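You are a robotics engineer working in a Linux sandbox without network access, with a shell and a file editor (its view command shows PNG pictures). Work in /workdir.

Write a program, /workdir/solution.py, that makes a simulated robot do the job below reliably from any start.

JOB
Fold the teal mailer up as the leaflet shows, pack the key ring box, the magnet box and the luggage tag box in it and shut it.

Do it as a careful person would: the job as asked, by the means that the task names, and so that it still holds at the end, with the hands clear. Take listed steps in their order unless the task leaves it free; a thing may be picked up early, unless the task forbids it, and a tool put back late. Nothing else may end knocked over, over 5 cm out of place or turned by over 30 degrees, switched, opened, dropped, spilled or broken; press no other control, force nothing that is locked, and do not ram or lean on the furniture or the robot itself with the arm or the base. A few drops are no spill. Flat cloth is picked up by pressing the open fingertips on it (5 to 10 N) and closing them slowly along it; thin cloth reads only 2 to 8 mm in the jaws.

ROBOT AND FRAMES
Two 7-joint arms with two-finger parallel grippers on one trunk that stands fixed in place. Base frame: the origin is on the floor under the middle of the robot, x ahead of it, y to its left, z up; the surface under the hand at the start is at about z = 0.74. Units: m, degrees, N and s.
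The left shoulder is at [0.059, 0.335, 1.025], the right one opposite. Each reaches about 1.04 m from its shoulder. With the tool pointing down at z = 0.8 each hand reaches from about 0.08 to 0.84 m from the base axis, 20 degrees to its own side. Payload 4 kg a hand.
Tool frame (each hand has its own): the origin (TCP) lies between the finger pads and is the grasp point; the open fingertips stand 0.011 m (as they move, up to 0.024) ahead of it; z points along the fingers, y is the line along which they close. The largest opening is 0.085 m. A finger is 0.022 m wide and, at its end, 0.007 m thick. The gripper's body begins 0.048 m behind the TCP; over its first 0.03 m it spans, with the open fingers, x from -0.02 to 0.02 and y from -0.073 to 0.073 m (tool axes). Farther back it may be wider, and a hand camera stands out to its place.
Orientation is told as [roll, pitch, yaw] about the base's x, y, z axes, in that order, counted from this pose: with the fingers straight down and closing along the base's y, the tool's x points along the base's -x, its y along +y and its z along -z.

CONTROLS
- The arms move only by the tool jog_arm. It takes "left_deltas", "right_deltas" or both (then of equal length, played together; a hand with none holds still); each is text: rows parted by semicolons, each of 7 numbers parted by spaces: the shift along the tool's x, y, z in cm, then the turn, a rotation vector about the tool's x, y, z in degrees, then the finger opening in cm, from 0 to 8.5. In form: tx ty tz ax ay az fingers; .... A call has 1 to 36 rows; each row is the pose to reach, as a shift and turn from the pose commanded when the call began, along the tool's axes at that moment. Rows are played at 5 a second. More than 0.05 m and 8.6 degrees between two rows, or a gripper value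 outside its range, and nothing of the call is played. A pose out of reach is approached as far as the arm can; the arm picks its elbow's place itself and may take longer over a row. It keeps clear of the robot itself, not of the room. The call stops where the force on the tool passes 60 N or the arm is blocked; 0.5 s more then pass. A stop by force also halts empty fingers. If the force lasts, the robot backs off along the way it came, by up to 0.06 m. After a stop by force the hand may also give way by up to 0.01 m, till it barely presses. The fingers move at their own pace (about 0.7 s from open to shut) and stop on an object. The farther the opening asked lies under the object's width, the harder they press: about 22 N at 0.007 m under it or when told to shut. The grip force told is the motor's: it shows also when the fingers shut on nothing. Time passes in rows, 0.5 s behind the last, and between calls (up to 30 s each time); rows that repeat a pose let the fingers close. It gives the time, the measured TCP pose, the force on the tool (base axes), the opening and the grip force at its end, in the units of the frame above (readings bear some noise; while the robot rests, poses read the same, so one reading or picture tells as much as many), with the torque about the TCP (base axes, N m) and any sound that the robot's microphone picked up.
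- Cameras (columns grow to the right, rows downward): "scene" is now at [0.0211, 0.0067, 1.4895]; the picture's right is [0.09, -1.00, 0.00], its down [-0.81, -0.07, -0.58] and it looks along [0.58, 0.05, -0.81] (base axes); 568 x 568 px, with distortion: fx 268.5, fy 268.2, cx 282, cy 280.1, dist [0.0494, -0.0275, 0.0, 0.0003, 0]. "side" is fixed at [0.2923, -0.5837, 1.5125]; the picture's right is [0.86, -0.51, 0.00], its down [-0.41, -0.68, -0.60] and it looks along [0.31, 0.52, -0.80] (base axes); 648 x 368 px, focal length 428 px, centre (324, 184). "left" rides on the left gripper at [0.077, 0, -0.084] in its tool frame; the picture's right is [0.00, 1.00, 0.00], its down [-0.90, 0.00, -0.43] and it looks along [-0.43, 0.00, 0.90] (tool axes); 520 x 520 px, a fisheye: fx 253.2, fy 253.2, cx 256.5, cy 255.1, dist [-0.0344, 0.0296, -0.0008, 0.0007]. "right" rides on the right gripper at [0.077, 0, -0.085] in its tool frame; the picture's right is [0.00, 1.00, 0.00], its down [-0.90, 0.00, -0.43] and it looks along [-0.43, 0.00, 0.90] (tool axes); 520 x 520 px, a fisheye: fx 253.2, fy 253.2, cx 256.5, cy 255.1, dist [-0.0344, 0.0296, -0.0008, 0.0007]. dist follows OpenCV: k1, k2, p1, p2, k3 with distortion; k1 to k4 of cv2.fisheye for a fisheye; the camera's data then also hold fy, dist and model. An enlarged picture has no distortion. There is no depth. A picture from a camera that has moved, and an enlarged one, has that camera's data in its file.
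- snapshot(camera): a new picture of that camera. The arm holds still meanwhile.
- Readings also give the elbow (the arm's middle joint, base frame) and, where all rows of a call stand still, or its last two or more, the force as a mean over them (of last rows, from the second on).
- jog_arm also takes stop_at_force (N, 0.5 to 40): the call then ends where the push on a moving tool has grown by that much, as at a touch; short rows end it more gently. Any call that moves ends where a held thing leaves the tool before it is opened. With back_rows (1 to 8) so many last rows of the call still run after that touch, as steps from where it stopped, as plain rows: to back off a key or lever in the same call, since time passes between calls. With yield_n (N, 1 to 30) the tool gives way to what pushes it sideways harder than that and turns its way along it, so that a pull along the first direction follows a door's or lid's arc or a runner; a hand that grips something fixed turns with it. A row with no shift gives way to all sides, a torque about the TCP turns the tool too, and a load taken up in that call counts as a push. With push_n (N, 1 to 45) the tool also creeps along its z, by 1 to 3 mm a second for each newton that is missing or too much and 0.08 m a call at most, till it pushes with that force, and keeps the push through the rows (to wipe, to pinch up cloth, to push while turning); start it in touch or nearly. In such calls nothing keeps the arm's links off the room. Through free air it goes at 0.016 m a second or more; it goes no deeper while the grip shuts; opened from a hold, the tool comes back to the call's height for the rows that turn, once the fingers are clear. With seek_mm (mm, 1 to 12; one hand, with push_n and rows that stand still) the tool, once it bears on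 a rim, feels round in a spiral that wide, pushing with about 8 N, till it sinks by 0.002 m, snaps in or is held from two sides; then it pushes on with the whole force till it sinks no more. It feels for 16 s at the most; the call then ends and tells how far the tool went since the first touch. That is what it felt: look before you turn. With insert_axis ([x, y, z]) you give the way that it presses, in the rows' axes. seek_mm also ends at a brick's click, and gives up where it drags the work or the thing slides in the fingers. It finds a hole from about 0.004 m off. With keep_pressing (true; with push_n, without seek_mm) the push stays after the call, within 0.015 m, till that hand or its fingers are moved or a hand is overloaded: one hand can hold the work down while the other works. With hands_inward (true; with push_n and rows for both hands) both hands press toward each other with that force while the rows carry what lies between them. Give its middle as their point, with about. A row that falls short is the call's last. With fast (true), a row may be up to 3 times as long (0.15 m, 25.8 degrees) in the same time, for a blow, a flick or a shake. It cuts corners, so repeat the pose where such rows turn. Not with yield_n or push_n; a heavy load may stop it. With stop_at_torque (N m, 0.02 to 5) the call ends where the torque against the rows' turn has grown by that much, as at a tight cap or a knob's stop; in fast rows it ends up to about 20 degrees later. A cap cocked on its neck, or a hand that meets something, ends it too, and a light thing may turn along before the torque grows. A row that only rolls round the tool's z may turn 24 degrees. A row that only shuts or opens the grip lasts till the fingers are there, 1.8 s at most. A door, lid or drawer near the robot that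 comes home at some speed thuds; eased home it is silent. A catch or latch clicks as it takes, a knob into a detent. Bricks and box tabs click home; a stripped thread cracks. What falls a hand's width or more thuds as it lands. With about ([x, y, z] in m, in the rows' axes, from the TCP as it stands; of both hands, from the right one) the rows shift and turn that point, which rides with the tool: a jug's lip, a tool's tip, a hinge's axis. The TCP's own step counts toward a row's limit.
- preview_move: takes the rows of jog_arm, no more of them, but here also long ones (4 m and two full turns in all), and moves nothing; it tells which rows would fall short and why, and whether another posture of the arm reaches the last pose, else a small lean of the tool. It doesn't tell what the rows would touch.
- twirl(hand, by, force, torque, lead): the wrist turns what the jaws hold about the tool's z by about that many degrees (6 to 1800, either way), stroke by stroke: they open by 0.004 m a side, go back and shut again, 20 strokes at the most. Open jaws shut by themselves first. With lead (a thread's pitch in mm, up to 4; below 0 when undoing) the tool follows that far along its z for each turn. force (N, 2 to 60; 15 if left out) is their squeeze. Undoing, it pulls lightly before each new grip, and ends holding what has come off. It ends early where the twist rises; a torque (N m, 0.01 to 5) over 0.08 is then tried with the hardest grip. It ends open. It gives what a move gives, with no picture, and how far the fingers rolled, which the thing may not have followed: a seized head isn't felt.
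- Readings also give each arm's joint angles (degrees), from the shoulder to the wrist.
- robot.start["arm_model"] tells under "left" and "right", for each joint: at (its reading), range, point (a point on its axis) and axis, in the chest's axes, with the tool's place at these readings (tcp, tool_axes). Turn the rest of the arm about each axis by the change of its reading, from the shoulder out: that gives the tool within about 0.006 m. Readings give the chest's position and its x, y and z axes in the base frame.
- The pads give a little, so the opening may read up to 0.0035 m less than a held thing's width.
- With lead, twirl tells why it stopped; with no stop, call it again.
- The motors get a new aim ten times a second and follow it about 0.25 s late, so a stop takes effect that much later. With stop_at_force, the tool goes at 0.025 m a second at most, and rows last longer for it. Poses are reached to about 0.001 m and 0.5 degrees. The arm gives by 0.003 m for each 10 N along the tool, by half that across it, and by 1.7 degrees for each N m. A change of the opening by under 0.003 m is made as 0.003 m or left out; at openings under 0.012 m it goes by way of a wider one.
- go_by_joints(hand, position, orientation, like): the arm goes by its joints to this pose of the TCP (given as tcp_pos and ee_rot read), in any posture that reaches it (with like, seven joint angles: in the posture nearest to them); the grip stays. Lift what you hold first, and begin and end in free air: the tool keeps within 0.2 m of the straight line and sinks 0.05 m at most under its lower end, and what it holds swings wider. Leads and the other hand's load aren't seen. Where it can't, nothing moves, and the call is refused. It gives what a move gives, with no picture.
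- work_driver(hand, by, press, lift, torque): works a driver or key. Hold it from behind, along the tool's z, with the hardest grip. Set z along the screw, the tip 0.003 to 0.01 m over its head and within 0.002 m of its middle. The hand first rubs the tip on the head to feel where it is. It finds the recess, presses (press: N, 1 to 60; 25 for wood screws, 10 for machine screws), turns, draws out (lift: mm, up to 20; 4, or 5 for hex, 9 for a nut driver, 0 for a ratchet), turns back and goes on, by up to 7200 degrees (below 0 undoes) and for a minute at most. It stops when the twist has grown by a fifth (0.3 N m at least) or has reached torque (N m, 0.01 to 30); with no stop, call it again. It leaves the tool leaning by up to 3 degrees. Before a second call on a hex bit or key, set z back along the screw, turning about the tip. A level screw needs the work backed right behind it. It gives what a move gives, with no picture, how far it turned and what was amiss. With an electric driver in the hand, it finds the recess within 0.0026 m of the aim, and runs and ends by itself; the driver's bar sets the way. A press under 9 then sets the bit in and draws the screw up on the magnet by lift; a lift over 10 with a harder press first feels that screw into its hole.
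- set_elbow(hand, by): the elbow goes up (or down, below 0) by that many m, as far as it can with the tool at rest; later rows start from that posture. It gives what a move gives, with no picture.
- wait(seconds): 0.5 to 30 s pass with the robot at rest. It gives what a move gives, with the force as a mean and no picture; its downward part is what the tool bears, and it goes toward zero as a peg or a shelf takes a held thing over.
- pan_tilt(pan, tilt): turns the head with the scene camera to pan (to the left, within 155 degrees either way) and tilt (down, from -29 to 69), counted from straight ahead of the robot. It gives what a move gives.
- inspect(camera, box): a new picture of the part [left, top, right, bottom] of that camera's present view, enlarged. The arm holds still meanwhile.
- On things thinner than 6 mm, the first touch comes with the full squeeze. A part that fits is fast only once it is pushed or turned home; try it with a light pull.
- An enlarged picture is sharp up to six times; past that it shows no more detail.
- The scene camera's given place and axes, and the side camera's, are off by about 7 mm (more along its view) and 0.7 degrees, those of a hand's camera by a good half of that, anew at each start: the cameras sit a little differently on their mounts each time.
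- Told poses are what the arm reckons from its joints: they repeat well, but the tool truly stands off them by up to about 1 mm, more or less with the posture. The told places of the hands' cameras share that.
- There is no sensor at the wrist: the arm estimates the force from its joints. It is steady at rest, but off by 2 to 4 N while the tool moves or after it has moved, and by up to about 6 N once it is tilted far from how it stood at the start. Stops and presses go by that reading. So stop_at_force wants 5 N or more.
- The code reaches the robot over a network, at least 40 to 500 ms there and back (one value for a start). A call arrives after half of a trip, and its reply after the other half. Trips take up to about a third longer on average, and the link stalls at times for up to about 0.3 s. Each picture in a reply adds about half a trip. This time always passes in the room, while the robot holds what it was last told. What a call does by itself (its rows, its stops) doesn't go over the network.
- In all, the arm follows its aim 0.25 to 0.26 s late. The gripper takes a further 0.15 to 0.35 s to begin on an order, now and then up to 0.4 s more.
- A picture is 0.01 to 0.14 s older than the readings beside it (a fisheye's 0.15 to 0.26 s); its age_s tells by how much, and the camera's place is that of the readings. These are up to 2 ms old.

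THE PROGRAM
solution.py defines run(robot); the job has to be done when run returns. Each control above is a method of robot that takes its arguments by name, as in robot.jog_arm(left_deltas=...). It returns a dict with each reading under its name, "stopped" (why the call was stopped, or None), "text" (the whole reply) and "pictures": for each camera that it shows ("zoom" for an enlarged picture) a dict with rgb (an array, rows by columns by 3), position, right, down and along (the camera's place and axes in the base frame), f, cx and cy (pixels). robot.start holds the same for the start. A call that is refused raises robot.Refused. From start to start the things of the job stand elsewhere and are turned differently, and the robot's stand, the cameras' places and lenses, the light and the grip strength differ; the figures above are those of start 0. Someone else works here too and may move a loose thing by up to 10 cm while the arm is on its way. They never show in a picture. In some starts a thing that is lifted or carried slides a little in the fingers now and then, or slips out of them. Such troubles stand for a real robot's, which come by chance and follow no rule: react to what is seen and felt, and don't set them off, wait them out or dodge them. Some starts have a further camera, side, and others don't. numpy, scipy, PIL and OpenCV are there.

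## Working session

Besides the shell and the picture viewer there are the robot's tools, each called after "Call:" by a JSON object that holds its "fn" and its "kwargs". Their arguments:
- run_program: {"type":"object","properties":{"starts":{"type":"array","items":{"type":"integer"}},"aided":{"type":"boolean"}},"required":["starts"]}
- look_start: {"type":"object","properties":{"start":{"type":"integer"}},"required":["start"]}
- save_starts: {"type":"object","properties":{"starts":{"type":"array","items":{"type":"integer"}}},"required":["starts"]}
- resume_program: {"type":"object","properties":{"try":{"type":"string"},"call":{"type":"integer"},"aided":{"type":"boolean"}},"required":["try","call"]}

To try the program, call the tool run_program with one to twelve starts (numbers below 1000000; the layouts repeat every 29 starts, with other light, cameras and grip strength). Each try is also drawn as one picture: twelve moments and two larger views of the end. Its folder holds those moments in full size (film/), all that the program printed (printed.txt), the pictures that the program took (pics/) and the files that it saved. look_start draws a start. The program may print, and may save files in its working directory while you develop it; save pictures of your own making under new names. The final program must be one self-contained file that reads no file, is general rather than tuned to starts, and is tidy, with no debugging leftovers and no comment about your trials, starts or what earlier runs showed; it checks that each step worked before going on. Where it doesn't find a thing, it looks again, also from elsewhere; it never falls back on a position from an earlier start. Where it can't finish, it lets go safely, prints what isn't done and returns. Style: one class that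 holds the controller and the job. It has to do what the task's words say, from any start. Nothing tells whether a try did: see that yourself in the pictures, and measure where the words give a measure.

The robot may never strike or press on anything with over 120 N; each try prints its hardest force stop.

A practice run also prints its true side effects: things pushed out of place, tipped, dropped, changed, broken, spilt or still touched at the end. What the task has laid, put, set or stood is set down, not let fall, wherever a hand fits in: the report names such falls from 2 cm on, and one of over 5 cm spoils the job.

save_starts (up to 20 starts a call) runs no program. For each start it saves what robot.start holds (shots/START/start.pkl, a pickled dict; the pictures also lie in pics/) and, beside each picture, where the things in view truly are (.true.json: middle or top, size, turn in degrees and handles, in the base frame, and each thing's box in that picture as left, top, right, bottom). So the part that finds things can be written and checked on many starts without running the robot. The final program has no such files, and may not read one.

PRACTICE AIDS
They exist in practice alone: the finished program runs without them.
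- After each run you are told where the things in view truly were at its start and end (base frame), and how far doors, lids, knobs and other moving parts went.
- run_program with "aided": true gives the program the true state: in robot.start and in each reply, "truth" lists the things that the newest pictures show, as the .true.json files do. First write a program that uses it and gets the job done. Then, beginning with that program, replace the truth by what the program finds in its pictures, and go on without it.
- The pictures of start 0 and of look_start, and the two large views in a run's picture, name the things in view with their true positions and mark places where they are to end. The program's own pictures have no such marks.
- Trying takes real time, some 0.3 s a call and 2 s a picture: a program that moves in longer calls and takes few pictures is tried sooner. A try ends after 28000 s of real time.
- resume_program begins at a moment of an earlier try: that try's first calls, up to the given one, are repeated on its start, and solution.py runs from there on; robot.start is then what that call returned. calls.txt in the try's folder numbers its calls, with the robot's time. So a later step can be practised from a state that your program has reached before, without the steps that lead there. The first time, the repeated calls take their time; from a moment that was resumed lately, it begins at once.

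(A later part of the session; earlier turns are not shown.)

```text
truly, parts that move: teal mailer left inner wall turns from 90 (shut) to 0 (open) degrees: -0 at the start, -0.1 to 109.8 on the way, 85.5 at the end; teal mailer right lid wing turns from 90 (shut) to 0 (open) degrees: 0 at the start, 0 to 153.2 on the way, 90.2 at the end; teal mailer right back ear turns from 90 (shut) to 0 (open) degrees: 0 at the start, -50.2 to 146.1 on the way, 89.5 at the end; teal mailer left wall top turns from 90 (shut) to 0 (open) degrees: -0 at the start, -0.6 to 98.7 on the way, 93.8 at the end; teal mailer lid turns from 90 (shut) to 0 (open) degrees: -0 at the start, -38.8 to 91.5 on the way, 91.2 at the end; teal mailer back wall turns from 90 (shut) to 0 (open) degrees: 0 at the start, 0 to 154 on the way, 91.2 at the end; teal mailer left outer wall turns from 90 (shut) to 0 (open) degrees: -0 at the start, -0.9 to 90.4 on the way, 89.6 at the end; teal mailer right outer wall turns from 90 (shut) to 0 (open) degrees: -0 at the start, -0 to 90.4 on the way, 89.6 at the end
The mailer is folded, packed and shut.

start 3041: the program ran to its end; ended at 1196 s after 511 calls; force stops 0; side effects: none; picture: runs/061_start3041/film.png
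truly, at the start (base frame, m): teal mailer middle [0.337, 0.0, 0.741], turned -97.0 degrees; key ring box middle [0.573, 0.168, 0.748], turned -6.0 degrees; teal mailer inside top [0.341, -0.001, 0.743], turned -97.0 degrees; magnet box middle [0.389, -0.388, 0.748], turned 44.0 degrees; luggage tag box middle [0.48, 0.339, 0.748], turned 74.0 degrees; teal mailer right lid wing middle [0.487, -0.129, 0.741], turned to 0.0 degrees (shut 90.0, open 0.0); teal mailer right back ear middle [0.404, -0.127, 0.741], turned to 0.0 degrees (shut 90.0, open 0.0); teal mailer left lid wing middle [0.513, 0.09, 0.741], turned to 0.0 degrees (shut 90.0, open 0.0); teal mailer left back ear middle [0.431, 0.107, 0.741], turned to 0.0 degrees (shut 90.0, open 0.0); teal mailer left inner wall middle [0.36, 0.197, 0.741], turned to -0.0 degrees (shut 90.0, open 0.0); teal mailer lid middle [0.5, -0.02, 0.741], turned to -0.0 degrees (shut 90.0, open 0.0); teal mailer left wall top middle [0.356, 0.163, 0.741], turned to -0.0 degrees (shut 90.0, open 0.0); teal mailer tuck flap middle [0.577, -0.029, 0.741], turned to -0.0 degrees (shut 90.0, open 0.0); teal mailer left outer wall middle [0.352, 0.129, 0.741], turned to -0.0 degrees (shut 90.0, open 0.0); leaflet middle [0.782, -0.151, 0.873], turned -104.0 degrees; teal mailer right wall top middle [0.317, -0.164, 0.741], turned to -0.0 degrees (shut 90.0, open 0.0)
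truly, at the end (base frame, m): teal mailer middle [0.484, -0.058, 0.741], turned -92.0 degrees; key ring box middle [0.489, -0.057, 0.751], turned -91.0 degrees; teal mailer inside top [0.488, -0.058, 0.743], turned -92.0 degrees; magnet box middle [0.487, -0.055, 0.767], turned 88.0 degrees; luggage tag box middle [0.489, -0.057, 0.783], turned -92.0 degrees; teal mailer right wall top middle [0.481, -0.153, 0.804], turned to 93.6 degrees (shut 90.0, open 0.0); teal mailer right front ear middle [0.452, -0.152, 0.772], turned to 89.4 degrees (shut 90.0, open 0.0); teal mailer right outer wall middle [0.481, -0.156, 0.773], turned to 89.6 degrees (shut 90.0, open 0.0); teal mailer right lid wing middle [0.482, -0.145, 0.779], turned to 89.5 degrees (shut 90.0, open 0.0); teal mailer right inner wall middle [0.481, -0.149, 0.773], turned to 85.8 degrees (shut 90.0, open 0.0); teal mailer right back ear middle [0.509, -0.154, 0.771], turned to 89.5 degrees (shut 90.0, open 0.0); teal mailer lid middle [0.484, -0.058, 0.802], turned to 91.3 degrees (shut 90.0, open 0.0); teal mailer front wall middle [0.432, -0.056, 0.773], turned to 89.2 degrees (shut 90.0, open 0.0); teal mailer tuck flap middle [0.435, -0.056, 0.772], turned to 88.3 degrees (shut 90.0, open 0.0); teal mailer left wall top middle [0.486, 0.037, 0.804], turned to 93.5 degrees (shut 90.0, open 0.0); teal mailer left front ear middle [0.457, 0.038, 0.772], turned to 89.5 degrees (shut 90.0, open 0.0)
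truly, parts that move: teal mailer right lid wing turns from 90 (shut) to 0 (open) degrees: 0 at the start, 0 to 153.1 on the way, 89.5 at the end; teal mailer right back ear turns from 90 (shut) to 0 (open) degrees: 0 at the start, -44.5 to 147.2 on the way, 89.5 at the end; teal mailer left lid wing turns from 90 (shut) to 0 (open) degrees: 0 at the start, 0 to 151.5 on the way, 89 at the end; teal mailer left back ear turns from 90 (shut) to 0 (open) degrees: 0 at the start, -44.5 to 148.3 on the way, 89.5 at the end; teal mailer left inner wall turns from 90 (shut) to 0 (open) degrees: -0 at the start, -0.1 to 109.1 on the way, 85.8 at the end; teal mailer lid turns from 90 (shut) to 0 (open) degrees: -0 at the start, -37.1 to 91.5 on the way, 91.3 at the end; teal mailer left wall top turns from 90 (shut) to 0 (open) degrees: -0 at the start, -0.6 to 98.6 on the way, 93.5 at the end; teal mailer tuck flap turns from 90 (shut) to 0 (open) degrees: -0 at the start, -0.6 to 131.6 on the way, 88.3 at the end
The mailer is folded, packed and shut.
```

```bash
cd /workdir; for d in runs/061_*; do echo "## $d"; cat $d/printed.txt | cut -c1-220; done
```

```text
## runs/061_start1000
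The mailer is folded, packed and shut.
## runs/061_start20
While trying to pack the key ring box: the key ring box is not in the jaws.
The mailer is folded, packed and shut.
## runs/061_start2017
The mailer is folded, packed and shut.
## runs/061_start21
The mailer is folded, packed and shut.
## runs/061_start22
The mailer is folded, packed and shut.
## runs/061_start23
The mailer is folded, packed and shut.
## runs/061_start24
The mailer is folded, packed and shut.
## runs/061_start25
While trying to set the magnet box aside: the magnet box is no longer where it was.
While trying to pack the magnet box: the magnet box caught on something.
While trying to fold the flap: stopped (left hand): the held thing left the tool; the commanded pose is now the measured one.
While trying to fold the flap: the right hand fell short.
While trying to shut the lid: the right hand met nothing where it should.
While trying to shut the lid: the right hand met nothing where it should.
While trying to shut the lid: the right hand met nothing where it should.
While trying to shut the lid: the right hand met nothing where it should.
While trying to shut the lid: the right hand met nothing where it should.
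Not done: shut the lid.
## runs/061_start26
The mailer is folded, packed and shut.
## runs/061_start27
While trying to fold the right back ear in: go_by_joints was refused: it found no way there; nothing moved.
The mailer is folded, packed and shut.
## runs/061_start28
The mailer is folded, packed and shut.
## runs/061_start3041
The mailer is folded, packed and shut.
```

```bash
cd /workdir && cmp solution.py final_v1.py && echo same && ls runs/061_start25 runs/061_start25/film | head -60 && cat runs/061_start25/printed.txt && wc -l runs/061_start25/calls.txt && ls runs/061_start25/pics | wc -l
```

```text
same
runs/061_start25:
calls.txt
film
film.png
pics
printed.txt
solution.py

runs/061_start25/film:
00_0s.png
01_44s.png
02_70s.png
03_140s.png
04_225s.png
05_367s.png
06_523s.png
07_644s.png
08_801s.png
09_994s.png
10_1225s.png
11_1494s.png
While trying to set the magnet box aside: the magnet box is no longer where it was.
While trying to pack the magnet box: the magnet box caught on something.
While trying to fold the flap: stopped (left hand): the held thing left the tool; the commanded pose is now the measured one.
While trying to fold the flap: the right hand fell short.
While trying to shut the lid: the right hand met nothing where it should.
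While trying to shut the lid: the right hand met nothing where it should.
While trying to shut the lid: the right hand met nothing where it should.
While trying to shut the lid: the right hand met nothing where it should.
While trying to shut the lid: the right hand met nothing where it should.
Not done: shut the lid.
665 runs/061_start25/calls.txt
290
```

View /workdir/runs/061_start25/film.png

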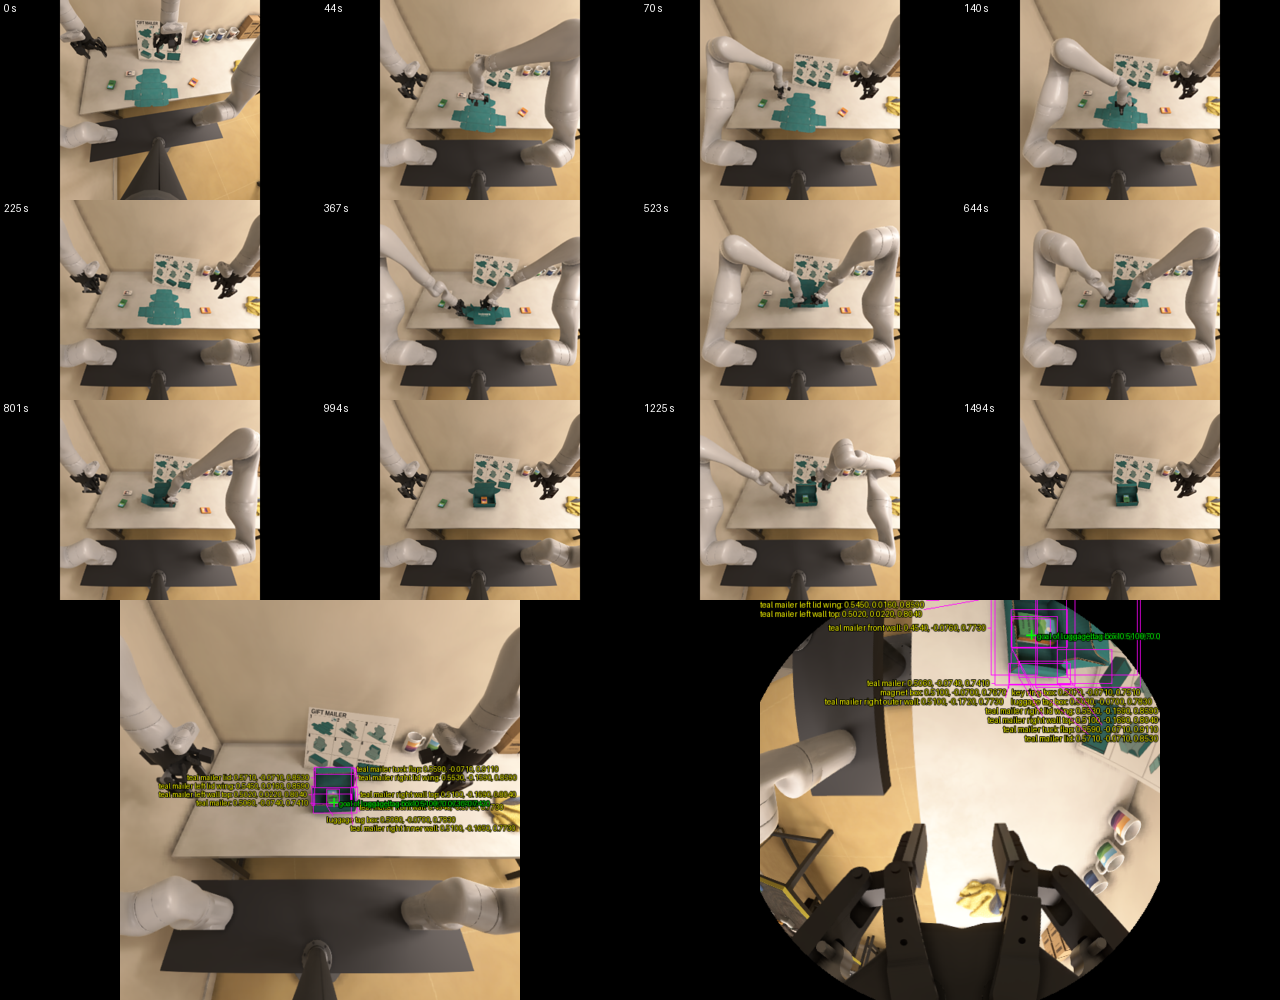

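```bash
cd /workdir && cat src/7_finish.py src/4_move.py
```

```text
    # ------------------------------------------------------------------ packing

    def find_inside(self, hand, name):
        """The place (x, y, yaw) in the mailer's frame at which the hand's camera sees a box inside, or None."""
        aside = self.pose(hand, (170, -40, 170), 230, opening=85)
        self.move(hand, aside, self.pose(hand, (0, 10, 150), 270, (0, -10), 85))
        self.call('wait', seconds=0.5)
        view, place = self.snapshot(hand), self.place
        self.move(hand, aside)
        self.go_home(hand)
        self.fit([view], reaches=(10, 5, 2))
        xs, ys = place[0] + np.arange(-75.0, 75, 1.5), place[1] + np.arange(-140.0, 140, 1.5)
        seen = self.spot_box(view, name, xs, ys, 3 + BOX_HEIGHT * np.arange(len(self.packed) + 1, 0, -1), tilt=10)
        if seen is not None:
            seen = np.r_[self.local([*seen[:2], TABLE])[:2], wrap(seen[2] - self.place[2], 180)]
        self.place = place
        return seen if seen is not None and abs(seen[0]) < 85 else None

    def fetch(self, name):
        """Takes a box from the table, where need be after drawing it away from the mailer or into reach."""
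        self.find_box(name)
        x, y, _ = self.local([*self.boxes[name][:2], TABLE])
        if abs(x) < 110 and abs(y) < 120:
            raise self.Trouble(f'the {name} is out of reach at the mailer')
        if abs(x) < 280 or not self.grip_for(self.boxes[name], PACKING_LEANS):
            self.draw_out(name)
        return self.pick(name, PACKING_LEANS)

    def put_in(self, grip):
        """Carries the box in the jaws into the mailer and sets it down on the floor or on the pile."""
        name, hand = grip[:2]
        box, width, level = self.boxes[name], BOXES[name][0], 3 + BOX_HEIGHT * len(self.packed)

        def over(x, y, height):
            return self.carried(self.point(SIDE[hand] * x, y, 0), height, self.place[2] + 270)

        self.move(hand, self.carried(box, 25, grip.camera), self.carried(box, 30, 110 * SIDE[hand]),
                  over(210, -20, 30), step=30)
        self.check_grip()
        self.look()
        place, axes, _ = self.measured(hand)
        grasp = place + axes @ self.tips(width) + (BOX_HEIGHT - grip.height) * UP
        turned = turn(z=self.place[2] + box[2] - grip.camera - 90)
        top, _, match = self.fit_box(self.snapshot(hand), name, grasp, turned, (1, 5, 3, 4, 0.5, 1))
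        slid = (top - grasp) @ self.axes[:, 1]
        y = 4 - slid if match > 0.6 and abs(slid) > 6 else 4
        self.move(hand, over(170, y, 80), over(0, y, 80), over(0, y, 70))
        self.check_grip()
        self.touch(hand, over(0, y, -5), 7)
        if self.tips_now(hand)[2] > level + grip.height + 8:
            raise self.Trouble(f'the {name} caught on something')
        self.jaws(hand, width + 14)
        self.carrying = None
        self.rise(hand, 125 - self.tips_now(hand)[2])

    def centre_box(self, name, x, y):
        """Slides a box inside to the middle of the back wall while the other hand holds the mailer down."""
        hand = 'left' if x < 0 else 'right'
        other = OTHER[hand]
        self.move(other, self.pose(other, (190, -40, 170), 230, (25, 0)))
        self.hold(other, lambda z: self.pose(other, (91 + 0.6 * max(z - 75, 0), -20, z), 270, (35, 0)), 20, 68, 120)
        start = self.point(np.clip(x, -48, 48), y, 0)
        self.drag_box(hand, start, start + self.axes @ [-x, 52 - BOXES[name][1] / 2 - y, 0], (-6, x / 4))
        self.look()

    def pack(self, name):
        """Puts a box into the mailer and centres it if it lies in the way of the wings or the flap."""
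        self.move_tray()
        seen = self.find_inside('right', name) if name in self.handled else None
        if seen is None:
            grip = self.fetch(name)
            self.handled.add(name)
            self.put_in(grip)
            seen = self.find_inside(grip.hand, name)
        if seen is None:
            raise self.Trouble(f'the {name} is not seen in the mailer')
        width, length = BOXES[name]
        for _ in range(3):
            x, y, yaw = seen
            if abs(x) < 18 and y - (length * cos(yaw) + width * abs(sin(yaw))) / 2 > -45:
                break
            self.centre_box(name, x, y)
            seen = self.find_inside('right', name)
            if seen is None:
                break
        self.packed.append(name)

    # ------------------------------------------------------------------ shutting

    def hold_wall(self):
        """Holds the mailer down by the top of its left wall."""
        def pose_at(z):
            return self.pose('left', (99.7 + 0.6 * max(z - 75, 0), 0, z), 180, (35, 0), 60, (3, 0, 0))

        if not self.pressing['left']:
            self.move('left', self.pose('left', (170, 0, 150), 180, (35, 0), 60))
        self.hold('left', pose_at, 25, top=62, hover=120)

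    def fold_wing(self, hand):
        """Folds a wing of the lid forward while the other hand grips the lid."""
        other, crease = OTHER[hand], f'{hand} wing'

        def aside(opening):
            return self.pose(other, (190, 20, 270), 200, (12, 0), opening)

        def holding(z, opening):
            return self.pose(other, (40 + 0.21 * (z - 160), 55.5, z), 180, (12, 0), opening)

        def pose(angle):
            spot = np.array([87 + 34 * cos(angle), 54 - 34 * sin(angle), 116])
            return self.against(hand, spot, np.array([sin(angle), cos(angle), 0]), WING_POSTURES, angle)

        def sweep(angle, seconds):
            rows = [pose(a) for a in np.linspace(-24, angle, 31)]
            self.move(other, aside(50), holding(255, 50), holding(160, 50))
            self.clamp(other, holding(160, 0))
            self.move(hand, (rows[0][0] + self.axes @ [90 * SIDE[hand], 0, 40], *rows[0][1:]), rows[0])
            self.move(hand, *rows, step=8)
            self.call('wait', seconds=seconds)
            self.move(hand, *rows[:14:-1], self.pose(hand, (220, -40, 150), 240, (20, 0)), step=12)
            self.go_home(hand)
            self.move(other, *[holding(160, 40)] * 3, holding(255, 40), aside(40))
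            self.go_home(other)

        self.move_tray()
        self.look({'lid': (-20, 20), crease: (-6, 110)})
        if self.folds[crease] < 83:
            self.overfold(crease, sweep, 155, 165, 83, 88)

    def on_flap(self, lid, flap, opening=0, depth=20):
        """The right hand's pose that grips the flap from its free edge, at these angles of lid and flap."""
        spot = (20, END_CREASE - LID_DEPTH * sin(lid) - depth * sin(lid + flap),
                RIM + LID_DEPTH * cos(lid) + depth * cos(lid + flap))
        return self.tips_at(spot, turn(x=lid + flap) @ self.upright(180), opening)

    def astride(self, lid, flap, lean=None):
        """The right hand's pose with one open finger on the flap's back and the other on the lid."""
        corner = np.array([END_CREASE - LID_DEPTH * sin(lid), RIM + LID_DEPTH * cos(lid)])
        along, off_flap = np.array([-sin(lid + flap), cos(lid + flap)]), np.array([cos(lid + flap), sin(lid + flap)])
        for lean in np.arange(-30, 80, 0.25) if lean is None else [lean]:
            across, up = np.array([cos(lean), sin(lean)]), np.array([-sin(lean), cos(lean)])
            thickness = -min(0, -6.3 * across @ off_flap, (7 * up - 13 * across) @ off_flap)
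            tip = corner + 32 * along + (1.5 + thickness) * off_flap
            if (tip + 45 * across - corner) @ [cos(lid), sin(lid)] >= 1.5:
                break
        return self.pose('right', (25, *tip), 180, (0, -lean), 45, (0, -22.5, 0))

    def on_lid(self, lid, back, lean=0):
        """The right hand's pose with one finger on the lid, this far back from the flap's crease."""
        length = LID_DEPTH - back
        spot = (25, END_CREASE - length * sin(lid) + 1.5 * cos(lid), RIM + length * cos(lid) + 1.5 * sin(lid))
        return self.pose('right', spot, 180, (0, -lean), 45, (0, 22.5, 0))

    def fold_flap(self):
        """Grips the flap and folds it well past square, with the lid leaning back."""
        if self.folds['flap'] < 15:
            self.move_tray()
        self.hold_wall()
        self.look({'lid': (-30, 30), 'flap': (-6, 110)})
        start = (self.folds['lid'], self.folds['flap']) if self.folds['flap'] > 15 else (0, 0)
        self.move('right', self.pose('right', (190, 20, 280), 180, (10, 0), 45), self.on_flap(*start, 45, 80),
                  self.on_flap(*start, 45))
        self.clamp('right', self.on_flap(*start))
        self.move('right', *[self.on_flap(*key) for key in self.blend([start, (-25, 70), (-45, 135)], 29)])
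        self.call('wait', seconds=6)
        self.move('right', *[self.on_flap(*key) for key in self.blend([(-45, 135), (-15, 80)], 15)])
        self.move('right', *[self.on_flap(-15, 80, 40)] * 4, self.on_flap(-15, 80, 40, 68),
                  self.pose('right', (20, -5, 230), 180, (0, -45), 45),
                  self.pose('right', (200, -20, 260), 180, (0, 0), 45))
        self.go_home('right')
        self.folds.update(lid=-16.0, flap=78.0)
        self.look({'lid': (-40, 20), 'flap': (30, 110)})
        self.check_fold('flap', 55)

    def shut_lid(self):
        """Brings the lid down with the flap bent under it, presses it home and looks that it stays."""
        self.hold_wall()
        self.move('right', self.pose('right', (200, 20, 260), 180, (0, 0), 45),
                  self.pose('right', (25, 50, 230), 180, (0, -20), 45))
        gathering = self.blend([(-18, 50, 15), (-8, 85, 20), (15, 105, 15)], 13)
        tucking = self.blend([(35, 116), (55, 116), (68, 110)], 17)
        closing = [(70, 35, 5), (74, 20), (80, 18), (85, 18)]
        self.move('right', *[self.astride(*key) for key in gathering], self.astride(25, 111, 10))
        self.move('right', *[self.astride(*key) for key in tucking], step=12)
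        self.move('right', *[self.on_lid(*key) for key in closing], step=6)
        self.touch('right', self.on_lid(100, 18))
        self.press('right', 12, [self.aim['right']] * 8)
        self.go_home('right', 'left')
        self.folds.update(lid=90.0, flap=90.0)
        self.loose = []
        self.move('right', self.pose('right', (220, 0, 50), 180, (45, 0)))
        self.call('wait', seconds=3)
        self.look()
        view = self.snapshot('right')
        self.go_home('right')
        self.fit([view], reaches=(4, 2))
        self.scan(view, 'lid', np.arange(93, 20, -3))
        self.scan(view, 'flap', np.arange(90, -10, -6))
        self.check_fold('lid', 83)
        self.check_fold('flap', 55)

    # ------------------------------------------------------------------ the job

    def insist(self, what, step, *arguments):
        """Runs a step, and again from free air if it does not work; tells whether it is done."""
        for attempt in range(5):
            try:
                if attempt:
                    self.let_go()
                step(*arguments)
                return True
            except self.Trouble as trouble:
                print(f'While trying to {what}: {trouble}.')
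        return False

    def steps(self):
        yield 'survey the table', self.survey
        for name in BOXES:
            yield f'find the {name}', self.find_box, name
        for name in BOXES:
            yield f'set the {name} aside', self.park, name
        yield 'slide the blank into reach', self.slide_blank
        yield 'crease the back wall', self.crease_back
        yield 'crease the front wall', self.crease_front
        yield 'stand the back wall up', self.stand_wall, 'back wall', self.sweep_back_wall
        yield 'stand the front wall up', self.stand_wall, 'front wall', self.sweep_front_wall
        yield 'move the mailer out', self.move_tray, 12
        for hand in ('right', 'left'):
            for end in ('back', 'front'):
                yield f'fold the {hand} {end} ear in', self.fold_ear, hand, end
        for hand in ('left', 'right'):
            yield f'raise the {hand} side wall', self.crease_side, hand
        yield 'square the walls', self.square_walls
        for hand in ('right', 'left'):
            yield f'roll the {hand} side wall in', self.roll_side, hand
        for name in BOXES:
            yield f'pack the {name}', self.pack, name
        for hand in ('right', 'left'):
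            yield f'fold the {hand} wing in', self.fold_wing, hand
        yield 'fold the flap', self.fold_flap
        yield 'shut the lid', self.shut_lid

    def run(self):
        steps = list(self.steps())
        for index, step in enumerate(steps):
            if not self.insist(*step):
                self.insist('let go', self.let_go)
                print('Not done: ' + ', '.join(what for what, *_ in steps[index:]) + '.')
                return
        print('The mailer is folded, packed and shut.')


def run(robot):
    MailerJob(robot).run()

    # ------------------------------------------------------------------ moving the arms

    def measured(self, hand):
        axes = Rotation.from_euler('xyz', self.reading[hand + '_ee_rot'], degrees=True).as_matrix() @ FINGERS_DOWN
        return 1000 * np.array(self.reading[hand + '_tcp_pos']), axes, min(1000 * self.reading[hand + '_opening'], 85)

    def resync(self, hand):
        """Counts the next rows from where the hand is; the jaws keep their order."""
        self.aim[hand] = (*self.measured(hand)[:2], self.aim[hand][2])

    def call(self, control, **arguments):
        try:
            self.reading = getattr(self.robot, control)(**arguments)
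        except self.robot.Refused as refusal:
            raise self.Trouble(f'{control} was refused: {refusal}')
        self.clicked |= 'click' in str(self.reading.get('heard'))
        return self.reading

    def deltas(self, hand, rows):
        """Poses as the text that jog_arm takes."""
        place, axes, _ = self.aim[hand]
        return ';'.join(' '.join(f'{value:.3f}' for value in (
            *((to - place) @ axes / 10), *rotation_vector(axes.T @ turned), np.clip(opening / 10, 0, 8.5)))
            for to, turned, opening in rows)

    def tuck_elbow(self):
        """Raises the left elbow when it comes near the room's wall."""
        if 1000 * self.reading['left_elbow'][1] > self.left_edge - 160:
            with suppress(self.Trouble):
                self.call('set_elbow', hand='left', by=0.2)

    def play(self, hand, rows, **options):
        """Plays poses as rows of jog_arm and tells whether a touch that was asked for ended them."""
        by_wall = hand == 'left' and not options and not self.pressing[hand]
        count = 8 if by_wall else 36
        while rows:
            if by_wall:
                self.tuck_elbow()
            batch, rows = rows[:count], rows[count:]
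            stopped = self.call('jog_arm', **{hand + '_deltas': self.deltas(hand, batch)}, **options)['stopped']
            self.aim[hand] = batch[-1]
            if stopped or 'push_n' in options:
                self.resync(hand)
                self.pressing[hand] = not stopped
            if stopped and 'held thing' in stopped:
                if self.carrying:
                    name, self.carrying = self.carrying.name, None
                    raise self.Trouble(f'the {name} slipped out of the jaws')
                rest = batch[int(re.search(r'row (\d+)', stopped).group(1)) - 1:]
                rows = self.between(self.aim[hand], rest[0]) + rest[1:] + rows
            elif stopped and 'stop_at_force' in options:
                return True
            elif stopped:
                raise self.Trouble(stopped)
            else:
                place, axes, _ = self.measured(hand)
                give = 5 + 0.8 * np.linalg.norm(self.reading[hand + '_wrist_force']) + 20 * self.pressing[hand]
                if (np.linalg.norm(place - self.aim[hand][0]) > give
                        or np.linalg.norm(rotation_vector(axes.T @ self.aim[hand][1])) > 6):
                    self.resync(hand)
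                    raise self.Trouble(f'the {hand} hand fell short')
        return False

    @staticmethod
    def between(start, end, step=40):
        """Rows on the straight way from one pose to another."""
        swing = rotation_vector(start[1].T @ end[1])
        count = int(max(np.linalg.norm(end[0] - start[0]) / step, np.linalg.norm(swing) / 8) + 0.999) or 1
        return [(start[0] + (end[0] - start[0]) * k / count, start[1] @ turn(*swing * k / count), end[2])
                for k in range(1, count + 1)]

    def move(self, hand, *poses, step=40, **options):
        """Goes straight from pose to pose; step is the longest shift of a row."""
        rows = []
        for start, end in zip((self.aim[hand],) + poses, poses):
            rows += self.between(start, end, step)
        return self.play(hand, rows, **options)

    def touch(self, hand, pose, force=8):
        """Creeps toward the pose until the hand meets something."""
        if not self.move(hand, pose, step=2, stop_at_force=force):
            raise self.Trouble(f'the {hand} hand met nothing where it should')

    def press(self, hand, force, poses=None, way=-UP, step=40):
        """Pushes along a way, on the spot or through poses, and keeps the push afterwards."""
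        self.move(hand, *(poses or [self.aim[hand]] * 5), step=step, push_n=force, keep_pressing=True,
                  insert_axis=[float(v) for v in way @ self.aim[hand][1]])

    def jaws(self, hand, opening, rows=5):
        self.move(hand, *[(*self.aim[hand][:2], opening)] * rows)

    def clamp(self, hand, pose):
        """Shuts the jaws on a panel."""
        self.move(hand, *[pose] * 6)
        if not 1.5 < self.measured(hand)[2] < 5:
            raise self.Trouble(f'the {hand} hand did not get the card between its fingers')

    def rise(self, hand, height):
        place, axes, opening = self.aim[hand]
        self.move(hand, (place + height * UP, axes, opening))
        if self.pressing[hand]:
            self.resync(hand)
            self.pressing[hand] = False

    def home_pose(self, hand):
        return np.array([350.0, -340.0 * SIDE[hand], 1080.0]), self.upright(90 * SIDE[hand]), self.aim[hand][2]

    def flipped_pose(self, hand):
        """The pose beside the mailer through which a hand begins and ends its work with the wrist flipped."""
        return self.pose(hand, (220, 70, 100), 195, (27, -35))

    def swing(self, hand, pose, joints):
        """Takes the hand through free air to a pose, in the posture nearest to these joint angles."""
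        angles = Rotation.from_matrix(pose[1] @ FINGERS_DOWN).as_euler('xyz', degrees=True)
        stopped = self.call('go_by_joints', hand=hand, position=[float(v) for v in pose[0] / 1000],
                            orientation=[float(v) for v in angles], like=joints)['stopped']
        self.pressing[hand] = False
        if stopped:
            self.resync(hand)
            raise self.Trouble(stopped)
        self.aim[hand] = (*pose[:2], self.aim[hand][2])

    def at_home(self, hand):
        return np.linalg.norm(self.aim[hand][0] - self.home_pose(hand)[0]) < 5

    def go_home(self, *hands):
        """Takes these hands up and aside, out of the head camera's view."""
        for hand in hands:
            if self.at_home(hand):
                continue
            climb = TABLE + 260 - self.aim[hand][0][2]
            try:
                if climb > 0 or self.pressing[hand]:
                    self.rise(hand, max(climb, 20))
            except self.Trouble:
                if self.measured(hand)[0][2] < TABLE + 150:
                    raise
            self.swing(hand, self.home_pose(hand), HOME_JOINTS)

    def let_go(self):
        """Backs both hands out of whatever they are doing; a box goes back to where it was taken."""
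        if self.carrying:
            hand, box = self.carrying.hand, self.boxes[self.carrying.name]
            place, axes, opening = self.aim[hand]
            if np.linalg.norm(place[:2] - box[:2]) > 60:
                self.move(hand, (np.r_[place[:2], TABLE + 100], axes, opening), self.carried(box, 80, 90 * SIDE[hand]))
            self.set_down(box, 90 * SIDE[hand])
        for hand in sorted(HANDS, key=self.pressing.get):
            if self.at_home(hand):
                continue
            place, axes, opening = self.measured(hand)
            with suppress(self.Trouble):
                if self.reading[hand + '_finger_force'] > 5 and opening > 2:
                    self.jaws(hand, opening + 12)
                if place[2] < TABLE + 260:
                    self.move(hand, (place - 70 * axes[:, 2], axes, self.aim[hand][2]))
            with suppress(self.Trouble):
                self.go_home(hand)
        self.go_home(*HANDS)

    # ------------------------------------------------------------------ poses

    @staticmethod
    def upright(camera):
        """The tool's axes with the fingers down and the hand's camera toward this bearing."""
        return turn(z=camera - 180) @ FINGERS_DOWN

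    @staticmethod
    def tips(opening, offset=(0, 0, 0)):
        """A point of the tool, given by its offset from the middle between the fingertips."""
        return np.add(offset, [0, 0, np.sqrt(57.5 ** 2 - (opening / 2 - 5.7) ** 2) - 33])

    def tips_at(self, xyz, axes, opening=0, offset=(0, 0, 0)):
        """The pose that has the fingertips at a point; point and axes are in the mailer's frame."""
        axes = self.axes @ axes
        return self.point(*xyz) - axes @ self.tips(opening, offset), axes, opening

    def tips_now(self, hand, offset=(0, 0, 0)):
        place, axes, opening = self.measured(hand)
        return self.local(place + axes @ self.tips(opening, offset))

    def pose(self, hand, xyz, camera, lean=(0, 0), opening=0, offset=(0, 0, 0)):
        """A pose as the right hand takes it, leaning toward X and Y; it is mirrored for the left hand."""
        sign = SIDE[hand]
        axes = turn(-lean[1], sign * lean[0]) @ self.upright(90 + sign * (camera - 90))
        return self.tips_at(np.multiply(xyz, (sign, 1, 1)), axes, opening, np.multiply(offset, (1, sign, 1)))

    @staticmethod
    def blend(keys, count):
        """Evenly spaced values along a list of key values."""
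        keys = np.array(keys, float)
        return np.transpose([np.interp(np.linspace(0, len(keys) - 1, count), range(len(keys)), k) for k in keys.T])

    def against(self, hand, spot, normal, table, angle, lowest=None):
        """The pose in which the shut fingers just touch a panel's face; the table gives camera and lean by angle."""
        camera, *lean = (np.interp(angle, np.array(table)[:, 0], column) for column in np.array(table).T[1:])
        corners = np.array([(x, y, 0) for x in (-11, 11) for y in (-6.3, 6.3)]
                           + [(x, y, -8) for x in (-8, 8) for y in (-13, 13)])
        corners = corners @ (turn(-lean[1], lean[0]) @ self.upright(camera)).T
        spot = spot + (1.5 - np.min(corners @ normal)) * normal
        if lowest is not None:
            spot[2] = lowest - corners[:, 2].min()
        return self.pose(hand, spot, camera, lean)
```

```bash
cd /workdir && awk 'NR>=555' runs/061_start25/calls.txt | cut -c1-260
```

```text
555 1246.0 s inspect
556 1248.0 s jog_arm
557 1248.2 s inspect
558 1249.8 s jog_arm
559 1252.0 s jog_arm
560 1253.8 s jog_arm
561 1254.0 s inspect
562 1254.5 s inspect
563 1260.8 s jog_arm
564 1262.7 s jog_arm
565 1269.3 s jog_arm
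566 1276.0 s wait
567 1279.8 s jog_arm
568 1285.0 s jog_arm
569 1287.1 s go_by_joints
570 1287.3 s inspect
571 1288.1 s inspect
572 1292.1 s jog_arm
573 1295.8 s jog_arm
574 1301.2 s jog_arm
575 1304.0 s jog_arm
576 1306.9 s jog_arm
577 1308.2 s jog_arm
578 1309.5 s jog_arm
579 1312.7 s go_by_joints
580 1315.9 s jog_arm
581 1317.1 s jog_arm
582 1318.0 s jog_arm
583 1319.7 s jog_arm
584 1322.1 s go_by_joints
585 1324.6 s jog_arm
586 1325.7 s jog_arm
587 1325.9 s inspect
588 1327.3 s jog_arm
589 1329.6 s jog_arm
590 1332.3 s jog_arm
591 1332.5 s inspect
592 1335.8 s jog_arm
593 1339.6 s jog_arm
594 1344.2 s jog_arm
595 1347.0 s jog_arm
596 1350.0 s jog_arm
597 1351.3 s jog_arm
598 1352.6 s jog_arm
599 1355.7 s go_by_joints
600 1358.9 s jog_arm
601 1359.9 s jog_arm
602 1360.8 s jog_arm
603 1362.5 s jog_arm
604 1365.0 s go_by_joints
605 1367.5 s jog_arm
606 1368.8 s jog_arm
607 1369.1 s inspect
608 1370.5 s jog_arm
609 1372.7 s jog_arm
610 1375.1 s jog_arm
611 1375.3 s inspect
612 1378.6 s jog_arm
613 1382.3 s jog_arm
614 1386.9 s jog_arm
615 1389.7 s jog_arm
616 1392.6 s jog_arm
617 1393.8 s jog_arm
618 1395.3 s jog_arm
619 1398.4 s go_by_joints
620 1400.5 s jog_arm
621 1401.7 s jog_arm
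622 1403.2 s jog_arm
623 1405.7 s go_by_joints
624 1408.1 s jog_arm
625 1409.0 s jog_arm
626 1410.3 s jog_arm
627 1410.5 s inspect
628 1412.0 s jog_arm
629 1414.0 s jog_arm
630 1416.3 s jog_arm
631 1416.5 s inspect
632 1420.5 s jog_arm
633 1424.3 s jog_arm
634 1429.7 s jog_arm
635 1432.5 s jog_arm
636 1435.4 s jog_arm
637 1436.7 s jog_arm
638 1438.2 s jog_arm
639 1441.2 s go_by_joints
640 1443.6 s jog_arm
641 1444.7 s jog_arm
642 1445.6 s jog_arm
643 1447.3 s jog_arm
644 1449.8 s go_by_joints
645 1452.2 s jog_arm
646 1453.1 s jog_arm
647 1454.2 s jog_arm
648 1454.5 s inspect
649 1455.9 s jog_arm
650 1458.1 s jog_arm
651 1460.4 s jog_arm
652 1460.6 s inspect
653 1464.6 s jog_arm
654 1468.3 s jog_arm
655 1473.8 s jog_arm
656 1476.5 s jog_arm
657 1479.5 s jog_arm
658 1480.6 s jog_arm
659 1482.1 s jog_arm
660 1485.1 s go_by_joints
661 1487.6 s jog_arm
662 1488.7 s jog_arm
663 1489.7 s jog_arm
664 1491.4 s jog_arm
665 1493.7 s go_by_joints
```

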